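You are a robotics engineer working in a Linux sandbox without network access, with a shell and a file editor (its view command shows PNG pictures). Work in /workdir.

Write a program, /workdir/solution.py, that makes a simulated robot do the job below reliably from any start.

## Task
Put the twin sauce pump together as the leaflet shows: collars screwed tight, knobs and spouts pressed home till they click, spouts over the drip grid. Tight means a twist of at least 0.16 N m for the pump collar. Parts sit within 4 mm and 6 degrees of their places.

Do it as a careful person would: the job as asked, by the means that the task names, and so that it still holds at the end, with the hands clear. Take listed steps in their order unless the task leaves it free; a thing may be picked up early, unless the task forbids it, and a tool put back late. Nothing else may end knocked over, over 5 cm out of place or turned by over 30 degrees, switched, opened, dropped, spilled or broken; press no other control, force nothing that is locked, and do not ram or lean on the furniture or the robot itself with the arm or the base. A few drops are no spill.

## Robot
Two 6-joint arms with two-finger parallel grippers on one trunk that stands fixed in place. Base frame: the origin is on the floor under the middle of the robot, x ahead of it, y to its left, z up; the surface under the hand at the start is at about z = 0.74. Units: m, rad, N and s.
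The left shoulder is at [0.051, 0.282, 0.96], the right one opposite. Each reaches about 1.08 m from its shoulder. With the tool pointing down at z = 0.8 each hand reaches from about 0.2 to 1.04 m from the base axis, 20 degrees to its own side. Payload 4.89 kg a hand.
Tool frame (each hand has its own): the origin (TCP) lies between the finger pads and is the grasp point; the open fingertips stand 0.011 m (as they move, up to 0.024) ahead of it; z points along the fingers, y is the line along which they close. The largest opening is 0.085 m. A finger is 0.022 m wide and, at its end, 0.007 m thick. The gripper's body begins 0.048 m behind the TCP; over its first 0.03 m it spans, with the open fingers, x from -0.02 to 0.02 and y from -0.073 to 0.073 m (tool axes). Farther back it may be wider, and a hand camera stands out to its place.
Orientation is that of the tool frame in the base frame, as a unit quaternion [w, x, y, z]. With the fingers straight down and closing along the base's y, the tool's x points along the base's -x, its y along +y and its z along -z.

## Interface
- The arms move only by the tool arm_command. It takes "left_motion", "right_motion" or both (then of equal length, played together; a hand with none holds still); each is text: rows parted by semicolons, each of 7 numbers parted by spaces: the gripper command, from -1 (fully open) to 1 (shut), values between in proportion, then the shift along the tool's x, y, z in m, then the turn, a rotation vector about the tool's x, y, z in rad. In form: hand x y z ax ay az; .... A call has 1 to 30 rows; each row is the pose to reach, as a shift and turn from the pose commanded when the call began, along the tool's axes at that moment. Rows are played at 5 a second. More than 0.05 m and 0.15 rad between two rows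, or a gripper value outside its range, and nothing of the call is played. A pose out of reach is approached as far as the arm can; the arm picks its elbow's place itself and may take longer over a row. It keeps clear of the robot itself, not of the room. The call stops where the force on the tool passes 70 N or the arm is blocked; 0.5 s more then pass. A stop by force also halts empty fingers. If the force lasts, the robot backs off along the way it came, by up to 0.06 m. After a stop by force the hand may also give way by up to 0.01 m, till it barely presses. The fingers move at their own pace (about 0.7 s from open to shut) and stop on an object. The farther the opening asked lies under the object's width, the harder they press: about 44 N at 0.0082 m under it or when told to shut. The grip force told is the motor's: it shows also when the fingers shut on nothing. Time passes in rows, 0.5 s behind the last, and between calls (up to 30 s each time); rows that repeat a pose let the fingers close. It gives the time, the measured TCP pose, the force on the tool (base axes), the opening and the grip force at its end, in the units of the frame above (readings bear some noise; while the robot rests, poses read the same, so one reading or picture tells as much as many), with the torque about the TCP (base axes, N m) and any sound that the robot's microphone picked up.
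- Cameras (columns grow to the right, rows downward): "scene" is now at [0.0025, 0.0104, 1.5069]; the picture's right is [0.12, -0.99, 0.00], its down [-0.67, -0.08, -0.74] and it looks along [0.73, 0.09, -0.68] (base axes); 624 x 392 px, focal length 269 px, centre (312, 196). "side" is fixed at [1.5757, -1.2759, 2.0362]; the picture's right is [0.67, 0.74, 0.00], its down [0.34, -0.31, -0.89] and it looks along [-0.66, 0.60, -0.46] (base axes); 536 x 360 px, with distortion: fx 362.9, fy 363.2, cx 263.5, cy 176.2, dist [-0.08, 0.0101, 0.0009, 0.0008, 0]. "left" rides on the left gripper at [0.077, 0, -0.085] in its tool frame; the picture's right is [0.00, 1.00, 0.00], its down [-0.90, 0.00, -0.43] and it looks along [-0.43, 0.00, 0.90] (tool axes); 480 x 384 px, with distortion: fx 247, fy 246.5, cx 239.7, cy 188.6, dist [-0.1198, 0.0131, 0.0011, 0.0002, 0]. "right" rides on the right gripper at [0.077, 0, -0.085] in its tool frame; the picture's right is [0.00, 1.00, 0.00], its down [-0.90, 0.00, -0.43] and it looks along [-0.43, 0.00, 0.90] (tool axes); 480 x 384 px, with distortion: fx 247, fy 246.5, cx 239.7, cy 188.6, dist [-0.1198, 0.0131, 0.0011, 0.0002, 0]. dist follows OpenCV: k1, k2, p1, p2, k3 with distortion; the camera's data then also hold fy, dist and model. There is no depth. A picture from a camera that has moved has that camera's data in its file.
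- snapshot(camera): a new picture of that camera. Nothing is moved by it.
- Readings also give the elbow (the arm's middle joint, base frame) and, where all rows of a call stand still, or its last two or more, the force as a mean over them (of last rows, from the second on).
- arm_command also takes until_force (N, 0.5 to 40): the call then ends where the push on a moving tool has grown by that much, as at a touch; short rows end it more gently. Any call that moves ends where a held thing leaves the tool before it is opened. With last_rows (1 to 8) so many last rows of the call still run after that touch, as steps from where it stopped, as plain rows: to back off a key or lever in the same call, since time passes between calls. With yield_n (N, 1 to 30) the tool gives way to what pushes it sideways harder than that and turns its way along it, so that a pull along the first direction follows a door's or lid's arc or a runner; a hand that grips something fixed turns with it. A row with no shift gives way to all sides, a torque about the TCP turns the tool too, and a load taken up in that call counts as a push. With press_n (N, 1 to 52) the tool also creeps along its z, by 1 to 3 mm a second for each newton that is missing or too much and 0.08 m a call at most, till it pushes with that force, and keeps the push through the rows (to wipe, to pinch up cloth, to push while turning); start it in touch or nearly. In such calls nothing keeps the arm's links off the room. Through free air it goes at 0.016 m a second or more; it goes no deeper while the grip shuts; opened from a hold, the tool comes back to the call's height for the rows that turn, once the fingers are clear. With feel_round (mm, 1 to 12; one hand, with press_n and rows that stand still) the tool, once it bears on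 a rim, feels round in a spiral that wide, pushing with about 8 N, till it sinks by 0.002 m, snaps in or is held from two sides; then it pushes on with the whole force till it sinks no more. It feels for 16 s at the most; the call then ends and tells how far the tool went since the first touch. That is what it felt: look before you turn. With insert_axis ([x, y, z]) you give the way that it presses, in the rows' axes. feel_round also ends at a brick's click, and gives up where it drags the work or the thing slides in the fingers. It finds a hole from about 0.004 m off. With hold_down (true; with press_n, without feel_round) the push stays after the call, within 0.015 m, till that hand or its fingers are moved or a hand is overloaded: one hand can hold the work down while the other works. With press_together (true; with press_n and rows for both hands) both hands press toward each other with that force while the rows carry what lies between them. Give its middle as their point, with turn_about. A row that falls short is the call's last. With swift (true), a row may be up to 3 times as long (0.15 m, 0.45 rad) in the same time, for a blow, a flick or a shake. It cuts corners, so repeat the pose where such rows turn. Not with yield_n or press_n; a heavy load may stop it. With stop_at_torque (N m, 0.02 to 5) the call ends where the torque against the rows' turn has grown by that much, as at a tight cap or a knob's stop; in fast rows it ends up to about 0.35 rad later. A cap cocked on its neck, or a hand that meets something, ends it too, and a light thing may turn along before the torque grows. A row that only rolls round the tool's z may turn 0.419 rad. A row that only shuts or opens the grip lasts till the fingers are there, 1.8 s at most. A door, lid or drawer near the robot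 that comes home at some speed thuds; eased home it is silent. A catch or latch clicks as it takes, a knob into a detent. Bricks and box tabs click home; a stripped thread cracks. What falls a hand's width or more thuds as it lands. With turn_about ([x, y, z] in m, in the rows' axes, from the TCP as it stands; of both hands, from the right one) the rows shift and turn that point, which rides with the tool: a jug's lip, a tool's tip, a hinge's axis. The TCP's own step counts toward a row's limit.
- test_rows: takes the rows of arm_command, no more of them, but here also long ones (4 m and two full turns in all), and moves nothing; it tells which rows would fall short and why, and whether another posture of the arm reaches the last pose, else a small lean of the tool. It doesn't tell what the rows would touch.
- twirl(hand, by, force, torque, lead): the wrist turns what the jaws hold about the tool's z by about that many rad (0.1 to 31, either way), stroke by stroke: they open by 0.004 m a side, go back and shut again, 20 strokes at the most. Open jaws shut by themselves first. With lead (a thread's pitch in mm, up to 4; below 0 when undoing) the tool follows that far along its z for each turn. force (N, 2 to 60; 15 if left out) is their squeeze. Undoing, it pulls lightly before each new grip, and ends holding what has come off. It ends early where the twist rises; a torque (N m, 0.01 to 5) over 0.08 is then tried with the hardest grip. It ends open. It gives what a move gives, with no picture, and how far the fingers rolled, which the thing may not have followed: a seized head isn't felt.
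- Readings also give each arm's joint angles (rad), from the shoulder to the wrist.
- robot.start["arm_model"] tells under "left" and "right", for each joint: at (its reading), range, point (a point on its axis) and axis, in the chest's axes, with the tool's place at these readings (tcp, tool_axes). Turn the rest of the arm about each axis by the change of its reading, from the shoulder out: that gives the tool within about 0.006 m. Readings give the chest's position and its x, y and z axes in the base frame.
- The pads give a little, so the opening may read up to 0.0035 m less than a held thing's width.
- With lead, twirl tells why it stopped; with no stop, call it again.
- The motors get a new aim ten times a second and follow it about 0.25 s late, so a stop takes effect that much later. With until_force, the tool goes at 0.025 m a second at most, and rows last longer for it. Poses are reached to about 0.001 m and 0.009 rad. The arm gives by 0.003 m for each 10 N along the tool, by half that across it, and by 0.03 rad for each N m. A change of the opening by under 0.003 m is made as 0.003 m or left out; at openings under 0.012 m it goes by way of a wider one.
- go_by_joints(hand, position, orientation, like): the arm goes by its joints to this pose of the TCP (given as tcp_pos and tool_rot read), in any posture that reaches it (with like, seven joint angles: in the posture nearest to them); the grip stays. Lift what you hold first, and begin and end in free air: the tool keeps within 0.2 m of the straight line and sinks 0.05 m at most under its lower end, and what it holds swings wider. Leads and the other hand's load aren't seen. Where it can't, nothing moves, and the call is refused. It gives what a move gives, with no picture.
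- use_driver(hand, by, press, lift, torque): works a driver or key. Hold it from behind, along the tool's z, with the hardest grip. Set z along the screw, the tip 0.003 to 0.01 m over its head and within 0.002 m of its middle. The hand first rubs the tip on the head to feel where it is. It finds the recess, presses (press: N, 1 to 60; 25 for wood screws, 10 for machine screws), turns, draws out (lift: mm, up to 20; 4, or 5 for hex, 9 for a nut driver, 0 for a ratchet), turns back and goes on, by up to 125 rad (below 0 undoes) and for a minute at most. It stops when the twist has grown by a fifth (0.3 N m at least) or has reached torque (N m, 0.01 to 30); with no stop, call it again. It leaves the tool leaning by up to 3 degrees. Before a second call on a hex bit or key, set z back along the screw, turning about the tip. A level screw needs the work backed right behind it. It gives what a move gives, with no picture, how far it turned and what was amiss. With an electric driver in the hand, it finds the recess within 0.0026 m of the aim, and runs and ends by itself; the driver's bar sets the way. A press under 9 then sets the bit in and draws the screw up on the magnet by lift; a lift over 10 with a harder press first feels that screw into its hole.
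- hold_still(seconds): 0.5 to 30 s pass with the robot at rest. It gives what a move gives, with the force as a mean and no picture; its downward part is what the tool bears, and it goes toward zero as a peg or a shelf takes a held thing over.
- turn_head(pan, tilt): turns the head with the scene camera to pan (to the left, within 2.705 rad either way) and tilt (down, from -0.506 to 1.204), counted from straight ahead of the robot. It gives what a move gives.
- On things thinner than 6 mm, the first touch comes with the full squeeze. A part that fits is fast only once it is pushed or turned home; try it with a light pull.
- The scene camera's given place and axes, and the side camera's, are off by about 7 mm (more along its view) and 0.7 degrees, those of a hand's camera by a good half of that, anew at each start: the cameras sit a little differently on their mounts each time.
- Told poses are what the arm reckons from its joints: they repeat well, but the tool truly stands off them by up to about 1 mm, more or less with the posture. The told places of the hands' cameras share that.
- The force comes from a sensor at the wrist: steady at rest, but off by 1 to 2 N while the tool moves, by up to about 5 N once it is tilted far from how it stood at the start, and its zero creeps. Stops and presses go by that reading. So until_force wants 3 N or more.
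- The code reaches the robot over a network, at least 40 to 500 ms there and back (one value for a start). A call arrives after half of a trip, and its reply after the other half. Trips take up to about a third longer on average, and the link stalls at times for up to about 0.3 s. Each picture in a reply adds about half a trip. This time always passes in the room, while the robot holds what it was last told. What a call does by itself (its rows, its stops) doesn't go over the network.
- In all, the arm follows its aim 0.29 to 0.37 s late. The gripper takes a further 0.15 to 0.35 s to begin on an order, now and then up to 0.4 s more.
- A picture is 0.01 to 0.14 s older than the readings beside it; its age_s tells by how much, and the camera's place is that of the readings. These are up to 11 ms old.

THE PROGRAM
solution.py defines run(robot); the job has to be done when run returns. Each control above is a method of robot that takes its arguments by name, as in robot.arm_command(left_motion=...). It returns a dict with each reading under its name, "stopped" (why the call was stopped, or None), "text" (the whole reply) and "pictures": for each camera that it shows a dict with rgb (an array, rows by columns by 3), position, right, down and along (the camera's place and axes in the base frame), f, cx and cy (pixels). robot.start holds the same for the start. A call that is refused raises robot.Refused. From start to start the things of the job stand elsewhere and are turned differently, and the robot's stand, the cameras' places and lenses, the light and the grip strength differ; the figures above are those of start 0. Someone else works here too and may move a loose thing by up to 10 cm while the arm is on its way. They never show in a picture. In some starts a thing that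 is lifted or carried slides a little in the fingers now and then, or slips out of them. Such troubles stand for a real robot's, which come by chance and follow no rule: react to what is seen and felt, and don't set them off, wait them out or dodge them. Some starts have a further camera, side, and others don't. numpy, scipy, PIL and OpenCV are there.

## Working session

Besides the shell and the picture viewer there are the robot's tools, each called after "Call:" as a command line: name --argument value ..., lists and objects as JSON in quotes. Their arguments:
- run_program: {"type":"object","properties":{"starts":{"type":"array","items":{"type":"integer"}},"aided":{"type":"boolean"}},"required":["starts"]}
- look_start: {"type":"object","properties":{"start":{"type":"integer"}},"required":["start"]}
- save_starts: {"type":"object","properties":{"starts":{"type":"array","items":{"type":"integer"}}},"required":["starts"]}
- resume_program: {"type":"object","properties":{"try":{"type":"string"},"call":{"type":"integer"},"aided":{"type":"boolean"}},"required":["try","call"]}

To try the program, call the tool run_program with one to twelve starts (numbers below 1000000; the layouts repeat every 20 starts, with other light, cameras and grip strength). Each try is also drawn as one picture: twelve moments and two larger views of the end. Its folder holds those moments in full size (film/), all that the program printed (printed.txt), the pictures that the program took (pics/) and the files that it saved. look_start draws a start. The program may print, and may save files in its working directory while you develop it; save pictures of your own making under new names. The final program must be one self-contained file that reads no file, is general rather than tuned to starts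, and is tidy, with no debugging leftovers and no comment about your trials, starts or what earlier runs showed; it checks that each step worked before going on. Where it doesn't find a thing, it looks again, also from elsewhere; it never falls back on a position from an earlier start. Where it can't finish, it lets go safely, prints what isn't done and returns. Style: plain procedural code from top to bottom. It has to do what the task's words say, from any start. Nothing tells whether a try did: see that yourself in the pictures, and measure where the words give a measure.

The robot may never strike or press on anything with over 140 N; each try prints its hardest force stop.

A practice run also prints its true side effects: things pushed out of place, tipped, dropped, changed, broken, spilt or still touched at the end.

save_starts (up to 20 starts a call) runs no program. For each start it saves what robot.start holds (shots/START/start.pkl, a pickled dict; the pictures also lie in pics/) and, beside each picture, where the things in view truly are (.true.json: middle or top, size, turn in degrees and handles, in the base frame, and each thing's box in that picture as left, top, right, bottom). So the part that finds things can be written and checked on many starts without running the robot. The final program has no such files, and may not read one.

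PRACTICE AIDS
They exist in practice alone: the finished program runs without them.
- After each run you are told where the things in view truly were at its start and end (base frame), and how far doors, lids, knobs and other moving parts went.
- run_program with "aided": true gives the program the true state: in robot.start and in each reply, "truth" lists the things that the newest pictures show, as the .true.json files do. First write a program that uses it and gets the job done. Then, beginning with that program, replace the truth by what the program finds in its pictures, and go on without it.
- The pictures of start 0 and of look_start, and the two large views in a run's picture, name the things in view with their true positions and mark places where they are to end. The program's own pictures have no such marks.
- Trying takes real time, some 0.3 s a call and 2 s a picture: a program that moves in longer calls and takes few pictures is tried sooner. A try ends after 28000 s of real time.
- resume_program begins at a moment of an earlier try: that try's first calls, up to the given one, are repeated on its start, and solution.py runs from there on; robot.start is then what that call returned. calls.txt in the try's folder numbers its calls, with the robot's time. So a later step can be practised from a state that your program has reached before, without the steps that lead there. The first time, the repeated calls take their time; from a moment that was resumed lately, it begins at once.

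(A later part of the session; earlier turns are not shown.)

```bash
cd /workdir/dev; sed -n 1,420p task.py
```

```text
STEPS = [('left', 'pan'), ('right', 'grid')] + [(hand, name) for name in ('cylinder', 'ball', 'spring', 'plunger', 'collar', 'ring', 'knob', 'sign', 'spout') for hand in SIDE]
# Where the fingertips take each part and how wide it is there, in mm.
GRIPS = {'pan': ((0, 98.5, 9), 3), 'grid': ((0, 0, 17), 12), 'cylinder': ((0, 0, 73), 44.4), 'ball': ((0, 0, 5.5), 19),
         'spring': ((0, 0, 26), 28), 'plunger': ((0, 0, 72), 12), 'collar': ((0, 0, 4), 56), 'ring': ((0, 0, 3), 24),
         'knob': ((0, 0, 7), 38), 'sign': ((0, 0, 23), 50), 'spout': ((-6, 0, 57), 12)}
# Where on the station each part goes, and the heights of its foot as it enters, as it is let go and in the end, in mm.
SEATS = {'pan': (LEDGE - 3, 21, 21, 14), 'grid': (LEDGE + 0.3, 34, 17, 17), 'cylinder': (NECK, 147, 76, 64), 'ball': (NECK, 152, 149, 68),
         'spring': (NECK, 152, 129, 67.5), 'plunger': (NECK, 152, 112.5, 112.5), 'collar': (NECK, 207.5, 146.5, 140),
         'ring': (NECK, 207.5, 156, 156), 'knob': (NECK, 207.5, 199.7, 198.3), 'sign': (SLOT, 147, 135, 135), 'spout': (SOCKET, 150.5, 136.9, 135)}
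# Yaws, pitches and rolls (degrees) to try for a fallen part, where they are not those of any round thing.
ATTITUDES = dict.fromkeys(('pan', 'grid'), (range(-90, 90, 5), (-20, 0, 20), range(-18, 19, 6)))
ATTITUDES.update(dict.fromkeys(('spring', 'ring'), (range(0, 360, 15), range(0, 91, 15), [0])), ball=([0], [0], [0]),
                 sign=(range(0, 360, 15), (0, 70, 90, 110), range(-75, 76, 25)), spout=(range(0, 360, 15), (-20, 0, 20), (-110, -90, -70, 0, 70, 90, 110)))
# For a part that lies on its side: the height at which it is taken, and the turns about its axis with its width there, in mm.
ALL_ROUND = np.arange(24) * np.pi / 12
WAISTS = {name: (height, [(spin, width) for spin in ALL_ROUND]) for name, height, width in
          (('cylinder', 52, 37), ('spring', 22, 28), ('plunger', 34, 12), ('collar', 16, 56), ('ring', 15, 24), ('knob', 17, 38))}
WAISTS.update(sign=(24, [(0, 50), (np.pi, 50), (np.pi / 2, 4), (-np.pi / 2, 4)]), spout=(45, [(np.pi / 2, 12), (-np.pi / 2, 12)]))
ROUND = ('cylinder', 'ball', 'spring', 'plunger', 'collar', 'ring', 'knob')
DROPPED_IN = ('cylinder', 'ball', 'spring')
ON_LEDGE = ('pan', 'grid')
MADE_FAST = ('collar', 'knob', 'spout')
# A height that clears everything on the table, and the most that a hand may lean over the station.
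CLEAR, LEVEL = 0.99, 1.4
WORLD = {'tray': {}, 'station': {}, 'parts': {}, 'holders': [], 'fitted': [], 'overviews': {}, 'floors': {}, 'blocked': []}


class Stuck(Exception):
    """A step that could not be done."""


def new_part(hand, name, place, axes=np.eye(3)):
    colour, patches = PAINTS[name]
    return dict(name=name, shape=SHAPES[name], paint=[(SAUCE[hand] if colour == 'sauce' else colour, patches)], place=place, axes=axes,
                free=freedom((0.01, 0.01, 0.0003), (0, 0, 0.1 * (name not in ROUND))))


def fallen_part(hand, name):
    part = new_part(hand, name, np.zeros(3))
    return dict(part, shape=part['shape'] + FALLEN_EDGES.get(name, []), paint=part['paint'] + FALLEN_PAINTS.get(name, []))


def attitudes(name):
    """The ways in which the part may have come to lie."""
    yaws, pitches, rolls = ATTITUDES.get(name, (range(0, 360, 15), range(0, 181, 15), [0]))
    return [Rot.from_euler('ZYX', (yaw, pitch, roll), degrees=True).as_matrix() for yaw in yaws for pitch in pitches for roll in rolls
            if name not in ROUND or yaw == 0 or pitch % 180]


def park(hand):
    STATE['opening'][hand] = WIDE
    travel(hand, WORLD['tray'][hand]['place'] + [-0.22, 0.17 * SIDE[hand], 0.28], pointing(), CLEAR)


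def find_trays():
    """Find the two blue trays with the head camera, turning the head if they don't show."""
    x, y = np.meshgrid(np.arange(0.3, 1.3, 0.005), np.arange(-0.9, 0.9, 0.005), indexing='ij')
    points = np.dstack([x, y, np.full_like(x, TRAY_FLOOR)])
    for pan, tilt in ((0, 0.75), (0.3, 0.6), (-0.3, 0.9)):
        call('turn_head', pan=pan, tilt=tilt)
        view = look('scene')
        blue = sample(colour_map(view, 'blue'), project(view, points)) * in_sight(view, points)
        score = 3 * cv2.blur(blue, (55, 63)) - 2.25 * cv2.blur(blue, (67, 75))
        for hand, side in SIDE.items():
            own = score * (side * y > 0)
            if own.max() > 0.35:
                WORLD['tray'][hand] = dict(shape=TRAY, paint=[], place=points.reshape(-1, 3)[own.argmax()], axes=np.eye(3), free=freedom((0.01, 0.01, 0), (0, 0, 0.1)))
        if len(WORLD['tray']) == 2:
            return
    raise Stuck('the trays are not in sight')


def calibrate(hand, views):
    """Work out how the hand's camera sits on its mount, from the round parts in several views and from its own fingers."""
    marks = [locate(views[:1], new_part(hand, name, WORLD['tray'][hand]['place']), 0.15) for name in ('cylinder', 'plunger', 'collar', 'ring', 'knob')]
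    marks = [mark for mark in marks if mark['score'] > 0.25]
    sights = []
    for k, mark in enumerate(marks):
        middle = (hull_points(mark) - mark['place']).mean(0) * UP
        for view in views:
            seen = locate([view], mark, 0.02)
            if seen['score'] > 0.25 and seen['count'] > 30:
                sights.append((k, view, middle, project(view, seen['place'] + middle)))
    if len(sights) < 12:
        return False

    def misses(state):
        shifts = np.c_[state[6:].reshape(-1, 2) * MM, np.zeros(len(marks))]
        errors = [project(view, marks[k]['place'] + shifts[k] + middle, state[:6] * MM) - pixel for k, view, middle, pixel in sights]
        return np.concatenate(errors + [0.03 * state])

    state = least_squares(misses, np.zeros(6 + 2 * len(marks)), loss='cauchy').x * MM
    MOUNT[hand] = state[:6]
    blend = dict(views[0], rgb=np.mean([view['rgb'] for view in views], 0), image=np.mean([view['image'] for view in views], 0), maps={})
    tcp, axes = blend.pop('tool')
    fingers = dict(shape=FINGERS, paint=[], place=tcp, axes=axes, free=freedom((0.003, 0.003, 0.003)))
    fingers = best_fit([blend], spots([blend], fingers, on_table(0.014, 0.001), 4))
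    off = fingers['place'] - tcp
    MOUNT[hand] = MOUNT[hand] - np.r_[blend['axes'] @ off, 0, 0, 0]
    for mark, change in zip(marks, state[6:].reshape(-1, 2)):
        mark['place'] = mark['place'] + [*(change - off[:2]), 0]
    fingers.update(place=tcp, free=freedom(), views=[blend] * len(views))
    refine(views, marks + [fingers], (3, 2, 1.5, 1.5), with_mount=True)
    return fingers['match'] > 0.4 and np.median([mark['match'] for mark in marks]) > 0.3


def survey(hand):
    """Look at the hand's tray from several sides and note where its parts stand."""
    for aside in (0, 0.02, -0.02):
        views = []
        for offset, lean in (((-0.02, 0, 0.28), 0), ((0.02, 0.07, 0.18), 0), ((0.02, -0.07, 0.18), 0), ((0.03, 0, 0.14), 0), ((-0.12, 0, 0.14), 0.35)):
            move(hand, WORLD['tray'][hand]['place'] + offset + [0, aside, 0], pointing(0, lean))
            views.append(look(hand))
        if calibrate(hand, views):
            break
    else:
        raise Stuck(f'the parts on the {hand} tray are not recognised')
    tray = WORLD['tray'][hand] = locate(views, dict(WORLD['tray'][hand], paint=[('blue', rectangle(-150, 150, -126, 126, 0))]), 0.03, 0.12)
    for name in ('grid', 'pan', 'cylinder', 'collar', 'knob', 'ring', 'sign', 'plunger', 'spout', 'spring', 'ball'):
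        if (hand, name) in STEPS:
            part = WORLD['parts'][hand, name] = locate(views, new_part(hand, name, tray['place'], tray['axes']), 0.15, 0.12 * (name not in ROUND))
            views = [hide(view, [part]) for view in views]
            if name in HOLDERS:
                WORLD['holders'].append(dict(part, shape=HOLDERS[name]))
    park(hand)


def on_station(station, u, v, z):
    return station['place'] + station['axes'] @ np.array([u, v, z]) * MM


def gap_between_trays():
    return (WORLD['tray']['left']['place'] + WORLD['tray']['right']['place']) / 2 * [1, 1, 0] + TABLE * UP


def trespass(hand, place):
    """How far the place lies inside the room that is kept for the other arm."""
    return SIDE[hand] * (gap_between_trays()[1] - place[1]) - 0.25


def station_edges():
    """The station's edges that no fitted part covers."""
    edges = BODY + FRAME * (('left', 'pan') not in WORLD['fitted'])
    return edges + [edge for hand in SIDE for edge in BORES[hand] if (hand, 'cylinder') not in WORLD['fitted']]


def find_station(hand, near):
    """Search for the station about this place, then fit it from close by."""
    guess = dict(shape=station_edges(), paint=LABELS, place=near, axes=np.eye(3), free=freedom((0.01, 0.01, 0.001), (0, 0, 0.1)))
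    for aside in (0, 0.08, -0.08):
        travel(hand, near + [-0.22, aside, 0.27], pointing(0, 0.3), 1.0)
        station = locate([look(hand)], guess, 0.15, 0.3)
        if station['score'] > 0.2:
            travel(hand, on_station(station, -110, 40 * SIDE[hand], 260), pointing(0, 0.35), 1.0)
            station = locate([look(hand)], station, 0.008, 0.02)
            if station['score'] > 0.2:
                return station
    raise Stuck('the station is not in sight')


def working_place():
    """The place between the trays, as far off as may be, where both hands reach all over the station."""
    place = gap_between_trays()
    while any(stretch(hand, place + [SLOT * MM, 0.065 * side, 0.215], pointing()) > 0.8 for hand, side in SIDE.items()):
        place[0] -= 0.002
    return place


def draw_station(goal):
    """Take the station by its two spout sockets and slide it to the goal, square to the robot."""
    grips = {}
    for hand, side in SIDE.items():
        station = WORLD['station'][hand]
        socket, yaw = on_station(station, SOCKET, 65 * side, 134.5), yaw_of(station['axes']) - 0.6 * side
        lean = lean_to_reach(hand, [socket + 0.06 * UP], yaw, 0.5)
        if lean is None:
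            raise Stuck('the station is out of reach')
        axes = pointing(yaw, lean)
        tips = socket + (0.002 + 0.011 * np.sin(lean)) * UP + turn(yaw * UP) @ [0.005, 0, 0]
        grips[hand] = (tips - tip_ahead(0.02) * axes[:, 2], axes)
        STATE['opening'][hand] = 0.042
    move_hands({hand: (place + 0.03 * (UP - axes[:, 2]), axes) for hand, (place, axes) in grips.items()})
    move_hands({hand: (place + 0.025 * UP, axes) for hand, (place, axes) in grips.items()})
    if not move_hands(grips, stride=0.005, until_force=6)['stopped']:
        STATE['opening'].update(left=0.006, right=0.006)
        play({hand: np.zeros((2, 6)) for hand in SIDE})
        if all(abs(reading(hand, 'opening') - 0.02) < 0.004 for hand in SIDE):
            back = station['axes'].T
            middle = (WORLD['station']['left']['place'] + WORLD['station']['right']['place']) / 2
            ends = {hand: (goal + back @ (place - middle) + [-0.004, 0, 0.0015 + middle[2] - TABLE], back @ axes) for hand, (place, axes) in grips.items()}
            move_hands(ends, stride=0.012)
        STATE['opening'].update(left=0.042, right=0.042)
        play({hand: np.zeros((2, 6)) for hand in SIDE})
    move_hands({hand: (where(hand)[0] + 0.04 * UP - 0.02 * where(hand)[1][:, 2], None) for hand in SIDE})
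    for hand in SIDE:
        park(hand)


def bring_station_near(near):
    """Draw the station to where the hands can work on it from above, and note where it stood."""
    goal = working_place()
    for _ in range(4):
        for hand in SIDE:
            station = WORLD['station'][hand] = find_station(hand, near)
            near = station['place']
            WORLD.setdefault('home', near)
            park(hand)
        if np.linalg.norm(station['place'] - goal) < 0.015 and abs(yaw_of(station['axes'])) < 0.06:
            return
        draw_station(goal)
        near = goal
    raise Stuck('the station could not be drawn into reach')


def seat(hand, name, height):
    return on_station(WORLD['station'][hand], SEATS[name][0], 65 * SIDE[hand] * (name not in ON_LEDGE), height)


def seated_part(hand, name):
    return new_part(hand, name, seat(hand, name, SEATS[name][3]), WORLD['station'][hand]['axes'])


def other_parts(hand, name):
    return [part for step, part in WORLD['parts'].items() if step != (hand, name)]


def obstacles(hand, name):
    """Points on everything that stands on the table, but for this part."""
    station = WORLD['station'][hand]
    block = np.mgrid[-25:106:10, -130:131:10, 14:135:20].reshape(3, -1).T
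    plate = np.mgrid[-105:-24:10, -130:131:10, 13:14].reshape(3, -1).T
    things = other_parts(hand, name) + [seated_part(*step) for step in WORLD['fitted']] + WORLD['holders']
    things += [*WORLD['tray'].values(), dict(station, shape=station_edges())]
    return np.concatenate([hull_points(thing) for thing in things] + [station['place'] + np.r_[block, plate] * MM @ station['axes'].T])


def clearance(place, axes, opening, points):
    """The least gap between the gripper in this pose and the points."""
    x, y, z = ((points - place) @ axes).T
    back = tip_ahead(opening) - z
    half_width = np.minimum(opening / 2 + 0.008 + 0.45 * np.maximum(back, 0), 0.075)
    fingers = np.max([abs(x) - np.where(back < 0.036, 0.011, 0.02), abs(y) - half_width, -back], 0)
    body = np.max([x - 0.11, -x - 0.053, abs(y) - 0.06, 0.08 - back], 0)
    return min(fingers.min(), body.min())


def clear_of(points, place, axes):
    """The place, raised till the open gripper is clear of the points."""
    while clearance(place, axes, WIDE, points) < 0.01:
        place = place + 0.01 * UP
    return place


def ground(hand, points):
    """The height of what lies under each point: the table, a tray, the station's plate or its top."""
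    station, height = WORLD['station'][hand], TABLE
    levels = [(tray, -160, 160, 135, 4) for tray in WORLD['tray'].values()] + [(station, -105, 105, 130, 13), (station, -25, 105, 130, 134.5)]
    for thing, front, back, half_width, top in levels:
        u, v, _ = np.moveaxis((points - thing['place']) @ thing['axes'] / MM, -1, 0)
        height = np.where((u > front) & (u < back) & (abs(v) < half_width), TABLE + top * MM, height)
    return height


def on_ground(hand, point):
    return np.r_[point[:2], ground(hand, point)]


def behind_station(hand, view, points):
    rays = (points + share * (view['place'] - points) for share in np.arange(0.03, 0.6, 0.03))
    return np.any([ray[..., 2] < ground(hand, ray) for ray in rays], 0)


def overview(hand):
    """A picture of the hand's tray and the station, always from the same pose."""
    STATE['opening'][hand] = WIDE
    place = gap_between_trays() + [-0.075, 0.17 * SIDE[hand], 0.42]
    travel(hand, place + [0, 0.02 * SIDE[hand], 0], pointing(0, 0.15), CLEAR)
    move(hand, place, rest=2)
    return look(hand)


def change_at(before, now, points):
    """How surely two overviews differ at each of the points."""
    old, new = (np.log(view['image'] + 15) for view in (before, now))
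    new = sample(new - np.median(new - old, axis=(0, 1)), project(now, points))
    low, high = (sample(spread(old, np.ones((3, 3))), project(before, points)) for spread in (cv2.erode, cv2.dilate))
    return np.clip(np.maximum(new - high, low - new).max(-1) / 0.15 - 0.5, 0, 1)


def changed_spots(hand, name, before, now, highest):
    """The spots, up to this height, where something shows now that was not there before; the likeliest come first."""
    x, y = np.meshgrid(np.arange(-0.22, 0.3, 0.002), np.arange(-0.24, 0.52, 0.002), indexing='ij')
    points = gap_between_trays() + np.dstack([x, SIDE[hand] * y, 0 * x])
    points[..., 2] = ground(hand, points) + 0.01
    part = fallen_part(hand, name)
    blue, colour = (sample(colour_map(now, paint), project(now, points)) for paint in ('blue', part['paint'][0][0]))
    visible = in_sight(now, points) & ~behind_station(hand, now, points) & (points[..., 2] < highest)
    weight = change_at(before, now, points) * (1 - blue) * (0.3 + colour) * visible
    size, found = bounds(part)[1].max(), []
    for _ in range(3):
        spot = points.reshape(-1, 3)[cv2.GaussianBlur(weight, (0, 0), size / 0.006).argmax()]
        near = np.linalg.norm((points - spot)[..., :2], axis=2) < 0.7 * size + 0.005
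        if weight[near].sum() < 6:
            break
        found.append(on_ground(hand, np.average(points[near], 0, weight[near])))
        weight[near] = 0
    return found


def novelty(hand, part, now):
    """How surely the part is something new in the overview, and not a likeness of what stood there before."""
    points = hull_points(part)
    points = points[in_sight(now, points) & ~behind_station(hand, now, points + 0.01 * UP)]
    if len(points) < 6:
        return 0.7
    first, latest = WORLD['overviews'][hand]
    earlier = [latest] if ground(hand, middle_of(part)) > TRAY_FLOOR + 0.005 else [latest, first]
    return min(max(change_at(before, now, points).mean() for before in earlier) / 0.4, 1)


def look_round(hand, name, spot):
    """Pictures of a spot from several sides, with the things blanked out that could be taken for the part."""
    known = other_parts(hand, name) + [seated_part(*step) for step in WORLD['fitted'] if step[1] == name]
    if name == 'ball':
        known += [dict(shape=SOCKET_EDGES, place=seat(own, 'spout', 0), axes=np.eye(3)) for own in SIDE]
    points, views = obstacles(hand, name), []
    for x, y in ((-0.04, 0), (0.05, 0.11), (0.1, 0), (0.05, -0.11)):
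        place = spot + [x, y, 0.145]
        place[1] += SIDE[hand] * max(trespass(hand, place), 0)
        place = clear_of(points, within_reach(hand, place, pointing()), pointing())
        travel(hand, within_reach(hand, place, pointing()), pointing(), CLEAR)
        views.append(look(hand))
    free = [view for view in views if not behind_station(hand, view, spot + 0.01 * UP)]
    return [hide(view, known) for view in free or views]


def stands(part):
    return part['axes'][2, 2] > 0.82


def tidy_pose(hand, part):
    """Of the poses in which the part looks the same, the handiest; a slight tilt counts as none."""
    name, axes = part['name'], part['axes']
    if name in ROUND:
        axis = -axes[:, 2] if name in ('spring', 'ring') and axes[:, 2] @ [-0.3, 0, 1] < 0 else axes[:, 2]
        axes = np.eye(3) if name == 'ball' or axis[2] > 0.985 else Rot.align_vectors([axis], [UP])[0].as_matrix()
    elif stands(part):
        axes = axes * [-1, -1, 1] if name != 'spout' and axes[0, 0] < 0 else axes
        axes = turn(yaw_of(axes) * UP) if axes[2, 2] > (0.9995 if name in ON_LEDGE else 0.995) else axes
    tidy = dict(new_part(hand, name, part['place'] + (part['axes'] - axes) @ bounds(part)[0], axes), fallen=True)
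    if not stands(tidy):
        points = hull_points(part)
        tidy.update(shape=part['shape'], place=tidy['place'] + max(ground(hand, points).min() - points[:, 2].min(), 0) * UP)
    return tidy


def text_up(views, sign):
    """The sign, turned the way in which its lettering shows in the upper half."""
    flip = np.diag([1, -1, -1])
    flipped = dict(sign, axes=sign['axes'] @ flip, place=2 * middle_of(sign) - sign['place'])
    return max(sign, flipped, key=lambda way: rate(views, dict(way, paint=[('busy', LETTERING)]), np.zeros((1, 6)), 0)[1, 0])


def search_part(hand, name, handled):
    """Look for a part that is not where it was. Once handled, it may lie anywhere and in any way."""
    STATE['opening'][hand] = WIDE
    last = middle_of(WORLD['parts'][hand, name])
    if not handled:
        upright = new_part(hand, name, np.r_[last[:2], TRAY_FLOOR], WORLD['tray'][hand]['axes'])
        moved = locate(look_round(hand, name, on_ground(hand, last)), upright, 0.15, 0.3 * (name not in ROUND))
        if moved['score'] > (0.2 if np.linalg.norm(middle_of(moved) - last) < 0.015 else 0.33):
            return moved
    now, (first, latest) = overview(hand), WORLD['overviews'][hand]
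    places = [on_ground(hand, last)] + changed_spots(hand, name, latest, now, CLEAR)
    places += [seat(hand, name, SEATS[name][2])] + changed_spots(hand, name, first, now, TRAY_FLOOR + 0.015)
    tried, best = [], {'score': 0.12}
    while places:
        spot = places.pop(0)
        if any(np.linalg.norm(spot - other) < 0.012 for other in tried):
            continue
        tried.append(spot)
        views = look_round(hand, name, spot)
        found = locate_freely(views, fallen_part(hand, name), attitudes(name), spot)
        if np.linalg.norm(middle_of(found) - last) > 0.015:
            found['score'] *= novelty(hand, found, now)
        if found['score'] > best['score']:
            best = text_up(views, found) if name == 'sign' else found
            places = [np.r_[middle_of(best)[:2], spot[2]]] + (places if best['score'] < 0.26 else [])
    return tidy_pose(hand, best) if best['score'] > 0.17 else None


def upright_grips(hand, part):
    """Ways to take a standing part as it goes into its seat: fingertip point, spin, lean, width and cost."""
    name = part['name']
    for spin in np.arange(-7, 8) * 0.225 if name in ROUND else [0]:
        ways = []
        for lean in np.arange(0.2 * (name in ON_LEDGE), 0.71, 0.05):
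            tips = part['place'] + part['axes'] @ np.maximum(GRIPS[name][0], [-99, -99, 2 + 11 * np.sin(lean)]) * MM
            if stretch(hand, tips + 0.07 * UP, part['axes'] @ pointing(spin, lean)) < ARM:
                ways.append((tips, spin, lean, GRIPS[name][1] * MM, 0.005 * lean + 0.004 * bool(ways)))
        yield from ways[::4]


def lying_grips(hand, part):
    """Ways to take a lying part from above, best so that it stands once the hand is turned level."""
    height, across = WAISTS.get(part['name'], (0, []))
    waist, floor = part['place'] + height * MM * part['axes'][:, 2], hull_points(part)[:, 2].min()
    first = np.arctan2(part['axes'][2, 1], part['axes'][2, 0]) * (part['name'] in ROUND)
    for spin, width in across:
        for lean in np.arange(-20, 37) / 10:
            axes = part['axes'] @ pointing(first + spin, lean)
            corner = 0.011 * abs(axes[2, 0]) + (width / 2 + 12) * MM * abs(axes[2, 1])
            depth = min(waist[2] - corner - floor + 0.001, 0.012)
            if axes[2, 2] < -0.87 and abs(yaw_of(axes)) < 2.6 and depth > 0 and stretch(hand, waist + 0.05 * UP, axes) < ARM:
                cost = 0.004 * np.arccos(-axes[2, 2]) - 0.3 * depth + 0.01 * (not 0 <= lean <= LEVEL) + 0.005 * (lean < 0)
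                yield waist + depth * axes[:, 2], first + spin, lean, width * MM, cost
```

```bash
cd /workdir/dev; sed -n 421,830p task.py
```

```text
def plan_grip(hand, part):
    """The grip that takes the part with the most room to spare."""
    points, plans = obstacles(hand, part['name']), []
    for tips, spin, lean, width, cost in upright_grips(hand, part) if stands(part) else lying_grips(hand, part):
        axes = part['axes'] @ pointing(spin, lean)
        place = tips - tip_ahead(width) * axes[:, 2]
        cost += 0.001 * abs(yaw_of(axes) - yaw_of(aimed(hand)))
        cost += 0.01 * sum(np.trace(axes.T @ grip['axes']) > 2.9 and np.linalg.norm(tips - grip['tips']) < 0.01 for grip in WORLD['blocked'])
        for room in (0.018, 0.01):
            merit = min(clearance(place, axes, width + room, points), 0.004) + 0.2 * room - cost
            plans.append(dict(place=place, axes=axes, tips=tips, spin=spin, lean=lean, width=width, opening=width + room, merit=merit))
    if not plans or trespass(hand, part['place']) > 0:
        raise Stuck(f"the {hand} {part['name']} lies where the hand cannot take it")
    return max(plans, key=lambda plan: plan['merit'])


def spot_part(hand, name):
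    """Fit the part in a new picture; tells whether it is still where it was. From above, a spout shows too thin to gain by it."""
    last = WORLD['parts'][hand, name]
    part = locate([look(hand)], last, 0.008, 0.04 * (name not in ROUND))
    if name == 'spout' and stands(last):
        return 'fallen' in last or (part['score'] > 0.18 and abs((part['place'] - last['place']) @ last['axes'][:, 1]) < 0.005)
    if part['score'] < 0.18 or np.linalg.norm(part['place'] - last['place']) > 0.006:
        return 'fallen' in last
    WORLD['parts'][hand, name] = part
    return True


def holds(hand, grip):
    return abs(reading(hand, 'opening') - grip['width']) < min(0.004, 0.6 * grip['width'])


def take(hand, name):
    """Pick the part up; returns it with its pose in the tool's frame, or None."""
    grip = plan_grip(hand, WORLD['parts'][hand, name])
    above = np.r_[grip['place'][:2], max(grip['place'][2] + 0.035, TRAY_FLOOR + 0.13)]
    STATE['opening'][hand] = WIDE
    travel(hand, clear_of(obstacles(hand, name), above, grip['axes']), grip['axes'], CLEAR)
    if not spot_part(hand, name):
        return None
    top = hull_points(WORLD['parts'][hand, name])[:, 2].max()
    grip = plan_grip(hand, WORLD['parts'][hand, name])
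    STATE['opening'][hand] = grip['opening']
    move(hand, np.r_[grip['place'][:2], where(hand)[0][2]], grip['axes'], rest=3)
    if where(hand)[0][2] > top + 0.07:
        if feel_down(hand, where(hand)[0][2] - top - 0.05, 0.005) or not spot_part(hand, name):
            return None
    part = WORLD['parts'][hand, name]
    grip = plan_grip(hand, part)
    move(hand, np.r_[grip['place'][:2], where(hand)[0][2]], grip['axes'])
    move(hand, grip['place'], stride=0.005, until_force=5)
    if where(hand)[0][2] < grip['place'][2] + (0.003 if stands(part) else 0.35 * grip['width']):
        set_jaws(hand, max(grip['width'] - 0.014, 0))
    if not holds(hand, grip):
        set_jaws(hand, grip['opening'])
        WORLD['blocked'].append(grip)
        return None
    here, axes = where(hand)
    local = (part['place'] - here) @ axes
    local[1] = (part['place'] - grip['tips']) @ axes[:, 1]
    move(hand, here + 0.055 * (part['axes'][:, 2] if stands(part) else UP), stride=0.012)
    ready = bool(stands(part) and (name != 'collar' or grip['lean'] == 0))
    return dict(part, place=local, axes=axes.T @ part['axes'], grip=grip, ready=ready)


def in_hand(hand, held):
    """The held part in the base frame."""
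    here, axes = where(hand)
    return dict(held, place=here + axes @ held['place'], axes=axes @ held['axes'])


def hold_as(hand, held, part):
    """Note that the held part truly hangs in this pose."""
    here, axes = where(hand)
    held.update(place=(part['place'] - here) @ axes, axes=axes.T @ part['axes'])


def foot_height(hand, held):
    return (in_hand(hand, held)['place'][2] - TABLE) / MM


def tool_over_seat(hand, held, height):
    axes = WORLD['station'][hand]['axes'] @ turn(-held['grip']['spin'] * UP) @ held['axes'].T
    return seat(hand, held['name'], height) - axes @ held['place'], axes


def check_grip(hand, view, held):
    """See whether the part has slid down in the fingers, and take that into account."""
    part = in_hand(hand, held)
    guess = dict(part, place=part['place'] - 0.005 * UP, free=freedom((0.0005, 0.0005, 0.002)))
    seen = best_fit([view], spots([view], guess, [(0.001 * np.eye(6)[2], 7)], 3))
    slide = part['place'][2] - seen['place'][2]
    if seen['score'] > 0.28 and slide > 0.003:
        hold_as(hand, held, dict(part, place=part['place'] - slide * UP))


def check_spout(hand, held):
    """The spout is edge-on to the hand that holds it, so the other hand looks how it hangs over its socket."""
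    other, side = OTHER[hand], SIDE[hand]
    travel(other, on_station(WORLD['station'][other], -50, -60 * side, 300), pointing(1.2 * side, 0.35), 1.0)
    view = look(other)
    park(other)
    station = locate([view], dict(WORLD['station'][other], shape=station_edges(), paint=[]), 0.004, 0.02)
    socket = dict(shape=SOCKET_EDGES, paint=[], place=on_station(station, SOCKET, 65 * side, 0), axes=np.eye(3), free=freedom((0.002, 0, 0.001)))
    offset = best_fit([view], [socket])['place'] - seat(hand, 'spout', 0)
    part, lever = in_hand(hand, held), -0.065 * UP
    guess = dict(shape=SPOUT_RISER + SPOUT_ARCH * held['ready'], paint=[], place=part['place'] + offset - 0.007 * UP, axes=part['axes'],
                 free=freedom((0.003, 0, 0.003), (0, 0.05, 0), lever=lever))
    ways = [(0.001 * np.eye(6)[0], 8), (0.0015 * np.eye(6)[2], 9), (freedom(twist=(0, 0.025, 0), lever=lever)[0], 12)]
    seen = best_fit([view], spots([view], guess, ways, 6))
    if seen['score'] > 0.2:
        hold_as(hand, held, dict(seen, place=seen['place'] - offset))


def see_station(hand, view):
    station = locate([view], dict(WORLD['station'][hand], shape=station_edges(), paint=[]), 0.004, 0.02)
    if station['score'] > 0.18:
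        WORLD['station'][hand] = station
    return station['score'] > 0.18


def carry(hand, held):
    """Carry the held part up and level with its seat, then in from the side; from near the station, high over it."""
    place, axes = tool_over_seat(hand, held, SEATS[held['name']][1] + 25)
    across = WORLD['station'][hand]['axes'][:, 1]
    aside = across @ (where(hand)[0] - place)
    if held['name'] not in ON_LEDGE and aside * SIDE[hand] < 0.12:
        travel(hand, place, axes, tool_over_seat(hand, held, 240)[0][2])
    elif travel(hand, place + aside * across, axes, place[2]):
        move(hand, place)


def lower_in(hand, held, spiral):
    """Lower the held part into its seat, feeling round for the way in if it meets a rim; tells whether it is in."""
    name = held['name']
    _, entry, rest, _ = SEATS[name]
    beyond, deep_enough = 4 * (name not in DROPPED_IN), rest + (4 if name == 'knob' else 8.5)
    move(hand, *tool_over_seat(hand, held, entry + 25))
    if not move(hand, *tool_over_seat(hand, held, entry + 10), stride=0.005, until_force=5)['stopped']:
        settle(hand, seat(hand, name, entry + 10), held['place'])
        feel_down(hand, (entry + 10 - rest + beyond) * MM)
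    if foot_height(hand, held) > deep_enough and holds(hand, held['grip']):
        press(hand, 8, feel_round=spiral)
        if foot_height(hand, held) > deep_enough:
            feel_down(hand, (foot_height(hand, held) - rest + beyond) * MM)
    if foot_height(hand, held) < deep_enough and holds(hand, held['grip']):
        return True
    shift(hand, (entry + 25 - foot_height(hand, held)) * MM * UP)
    return False


def let_go(hand, away=0.04 * UP):
    set_jaws(hand, min(float(reading(hand, 'opening')) + 0.009, WIDE))
    move(hand, where(hand)[0] + away, stride=0.015)


def put_back(hand, held):
    """Put the part down where it was taken from, if the hand still holds it."""
    if holds(hand, held['grip']):
        travel(hand, held['grip']['place'] + 0.05 * UP, held['grip']['axes'], CLEAR + 0.06)
        feel_down(hand, 0.05)
        let_go(hand)


def set_in(hand, held):
    """Carry the held part over its seat and lower it in; tells whether it is there. If not, it is put back."""
    name = held['name']
    if holds(hand, held['grip']):
        carry(hand, held)
    for spiral in (4, 7, 10):
        if not holds(hand, held['grip']):
            return False
        view = look(hand)
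        if name not in ON_LEDGE and not see_station(hand, hide(view, [in_hand(hand, held)])):
            put_back(hand, held)
            bring_station_near(WORLD['station'][hand]['place'])
            return False
        if name == 'spout':
            check_spout(hand, held)
        elif name not in ('ball', 'spring'):
            check_grip(hand, view, held)
        if lower_in(hand, held, spiral):
            return True
    put_back(hand, held)
    return False


def set_down(hand, held):
    """Stand the held part on the station's top, a spout in its socket, so that it can be taken anew."""
    station, lean = WORLD['station'][hand], held['grip']['lean']
    yaw, turning_place = yaw_of(station['axes']), on_station(station, -40, 0, 285)
    axes = pointing(yaw, min(lean, LEVEL)) if lean >= 0 else pointing(1.3 * SIDE[hand])
    travel(hand, turning_place, pointing(yaw), turning_place[2])
    move(hand, turning_place, axes)
    if held['name'] == 'spout' and 0 < lean <= LEVEL:
        move(hand, *tool_over_seat(hand, held, SEATS['spout'][1] + 25))
        check_spout(hand, held)
        down = any(holds(hand, held['grip']) and lower_in(hand, held, spiral) for spiral in (5, 8, 12))
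    else:
        corners = hull_points(in_hand(hand, held))
        foot = np.r_[(corners.min(0) + corners.max(0))[:2] / 2, corners[:, 2].min()]
        move(hand, where(hand)[0] + on_station(station, 8, 0, 160) - foot, stride=0.02)
        down = holds(hand, held['grip']) and feel_down(hand, 0.04)
    if down:
        WORLD['parts'][hand, held['name']] = in_hand(hand, held)
        let_go(hand, -0.045 * axes[:, 2])
    move(hand, np.r_[where(hand)[0][:2], turning_place[2]])
    move(hand, turning_place, pointing(yaw))
    put_back(hand, held)


def press_home(hand, forces):
    """Press harder and harder till the part clicks."""
    for force in forces:
        if 'snap' not in STATE['heard']:
            press(hand, force)
    press(hand, 2)
    return 'snap' in STATE['heard']


def press_knob(hand):
    """Press the knob home with the tips of the shut fingers."""
    STATE['opening'][hand] = 0.012
    move(hand, seat(hand, 'knob', SEATS['knob'][2] + 24 + 12) + tip_ahead(0.012) * UP, pointing(), rest=4)
    clicked = feel_down(hand, 0.017) and press_home(hand, (25, 35, 44, 52))
    shift(hand, 0.025 * UP)
    return clicked


def press_spout(hand, held):
    """Press the spout home, with a new grip if it has slid in the fingers."""
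    station = WORLD['station'][hand]
    place = seat(hand, 'spout', SEATS['spout'][2]) + station['axes'] @ GRIPS['spout'][0] * MM + tip_ahead(0.012) * UP
    if np.linalg.norm(place - where(hand)[0]) > 0.006 and 'snap' not in STATE['heard']:
        set_jaws(hand, 0.024)
        move(hand, place, pointing(yaw_of(station['axes'])), stride=0.005, until_force=5)
        set_jaws(hand, 0)
    return holds(hand, held['grip']) and press_home(hand, (14, 20, 27, 35, 42))


def fingertips_at(hand, u, v, z):
    """The pose in which the open fingertips stand side by side before the station, their front corners at u."""
    station = WORLD['station'][hand]
    axes = pointing(yaw_of(station['axes']), 0.3)
    return on_station(station, u - 10.5, v, z) - tip_ahead(WIDE) * axes[:, 2], axes


def nudge_pan(hand):
    """The pan rests on the rim of its frame: push it from the front and from both ends, so that it drops in."""
    STATE['opening'][hand] = WIDE
    for start, end in (((LEDGE - 37, 0), (LEDGE - 26.5, 0)), ((LEDGE + 10, -63), (LEDGE + 10, -55.4)), ((LEDGE + 10, 63), (LEDGE + 10, 55.4))):
        move(hand, *fingertips_at(hand, *start, 55), rest=2)
        if not move(hand, *fingertips_at(hand, *start, 28), stride=0.005, until_force=5)['stopped']:
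            move(hand, *fingertips_at(hand, *end, 28), stride=0.001, until_force=4)
            move(hand, *fingertips_at(hand, *start, 28), stride=0.005)
        move(hand, *fingertips_at(hand, *start, 55))


def screw_collar(hand):
    """Turn the collar down its two turns of thread till the twist tells that it is tight."""
    rolled = 0
    for _ in range(3):
        reply = call('twirl', hand=hand, by=16, force=20, torque=0.25, lead=3)
        STATE['aim'].pop(hand, None)
        STATE['opening'][hand] = float(reading(hand, 'opening'))
        rolled += reply['fingers rolled']
        if 'rose to the torque' in (reply['stopped'] or '') and rolled > 8:
            return
    raise Stuck(f'the {hand} collar does not get tight')


def seen_in_bore(hand, name):
    """Look down the cylinder: the ball shows as a disc on its floor, and the spring hides the floor's edge."""
    axes = pointing(yaw_of(WORLD['station'][hand]['axes']) + SIDE[hand])
    travel(hand, seat(hand, name, 185) - 0.077 * axes[:, 0], axes, TABLE + 0.185)
    view = look(hand)
    ball, floor = (locate([view], dict(shape=shape, paint=[], place=seat(hand, name, 68), axes=np.eye(3), free=freedom((0.002, 0.002, 0))), span)['score']
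                   for shape, span in ((circle(9, 9.4), 0.008), (circle(0, 15.3), 0.005)))
    if name == 'spring':
        return floor < 0.82 * WORLD['floors'][hand]
    WORLD['floors'][hand] = floor
    return ball > 0.33 if name == 'ball' else floor > 0.42


def seated(hand, name):
    """Look whether the part sits in its place."""
    STATE['opening'][hand] = WIDE
    if name in DROPPED_IN:
        return seen_in_bore(hand, name)
    station, part = WORLD['station'][hand], seated_part(hand, name)
    if name in ON_LEDGE:
        travel(hand, on_station(station, -115, 0, 125), pointing(yaw_of(station['axes']), 0.3), 0)
    else:
        axes = pointing(-1.0 * SIDE[hand])
        travel(hand, seat(hand, name, 245) + 0.02 * axes[:, 0], axes, TABLE + 0.245)
    if name == 'plunger':
        part.update(shape=wall(45, 93, 5.9) + circle(95, 4.9), paint=[])
    part['free'] = freedom((0.002, 0.002, 0.001), (0.02, 0.02, 0.03 * (name not in ROUND)))
    return locate([look(hand)], part, 0.003)['score'] > 0.25


def finish(hand, held):
    """Make the part fast where the leaflet says so and let go; tells whether it is home."""
    name = held['name']
    if name == 'collar':
        screw_collar(hand)
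    fast = name != 'spout' or press_spout(hand, held)
    let_go(hand)
    if name == 'pan':
        nudge_pan(hand)
    if name == 'knob':
        return press_knob(hand)
    return fast if name in MADE_FAST else seated(hand, name)


def fell_in(hand, name):
    """Whether a part that has left the fingers over its seat has gone in by itself."""
    if name in MADE_FAST + ON_LEDGE or np.linalg.norm((where(hand)[0] - seat(hand, name, 0))[:2]) > 0.07:
        return False
    travel(hand, seat(hand, name, 255), pointing(), CLEAR)
    return seated(hand, name)


def fit_part(hand, name):
    """Fetch one part and fit it; one that has been moved, has fallen or sits askew is searched for and taken again."""
    view = overview(hand)
    WORLD['overviews'][hand] = WORLD['overviews'].get(hand, [view])[0], view
    handled, WORLD['blocked'] = False, []
    for _ in range(8):
        held = take(hand, name)
        STATE['heard'], handled = '', handled or held is not None
        delivered = held is not None and held['ready'] and set_in(hand, held)
        if delivered and finish(hand, held):
            return
        if held is None:
            shift(hand, 0.04 * UP)
        elif not held['ready']:
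            set_down(hand, held)
        elif not delivered and fell_in(hand, name):
            return
        part = search_part(hand, name, handled)
        if delivered and name not in MADE_FAST and (part is None or in_place(hand, part)):
            return
        if part is None:
            raise Stuck(f'the {hand} {name} is not to be found')
        WORLD['parts'][hand, name] = part
    raise Stuck(f'the {hand} {name} could not be brought to its place')


def in_place(hand, part):
    home = seated_part(hand, part['name'])
    return np.linalg.norm(part['place'] - home['place']) < 0.004 and part['axes'][2, 2] > 0.997


def push_station_back():
    """Push the station back to where it stood, with both fingertips on the front edge of its plate."""
    hand = 'right'
    for _ in range(3):
        way = (WORLD['home'] - WORLD['station'][hand]['place']) * [1, 1, 0]
        if np.linalg.norm(way) < 0.03:
            return
        place, axes = fingertips_at(hand, -105 - 14, 0, 7)
        travel(hand, place + 0.04 * UP, axes, CLEAR)
        if not move(hand, place, stride=0.005, until_force=5)['stopped']:
            move(hand, place + [0.014, 0, 0], stride=0.004)
            move(hand, place + [0.014, 0, 0] + way, stride=0.008)
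        shift(hand, np.array([-0.04, 0, 0.02]))
        WORLD['station'][hand] = find_station(hand, WORLD['home'])
        park(hand)
    raise Stuck('the station is not back in its place')


def assemble():
    find_trays()
    for hand in SIDE:
        survey(hand)
    bring_station_near(gap_between_trays() + [0.13, 0, 0])
    for hand, name in STEPS:
        fit_part(hand, name)
        del WORLD['parts'][hand, name]
        WORLD['fitted'].append((hand, name))
        park(hand)


def clear_away():
    """Set down what a hand may still hold, bring the hands clear and leave the station where it stood."""
    for hand in WORLD['tray']:
        if reading(hand, 'finger_force') > 10 and reading(hand, 'opening') > 0.001:
            feel_down(hand, 0.3, 0.01)
            let_go(hand)
        park(hand)
    if len(WORLD['station']) == 2:
        push_station_back()


def run(robot):
    STATE.update(robot=robot, reply=robot.start)
    for stage in (assemble, clear_away):
        try:
            stage()
        except (Stuck, robot.Refused) as trouble:
            print(f'Stopped: {trouble}.')
    left_to_do = [f'{hand} {name}' for hand, name in STEPS if (hand, name) not in WORLD['fitted']]
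    print('Not fitted: ' + ', '.join(left_to_do) if left_to_do else 'All parts are fitted.')
```

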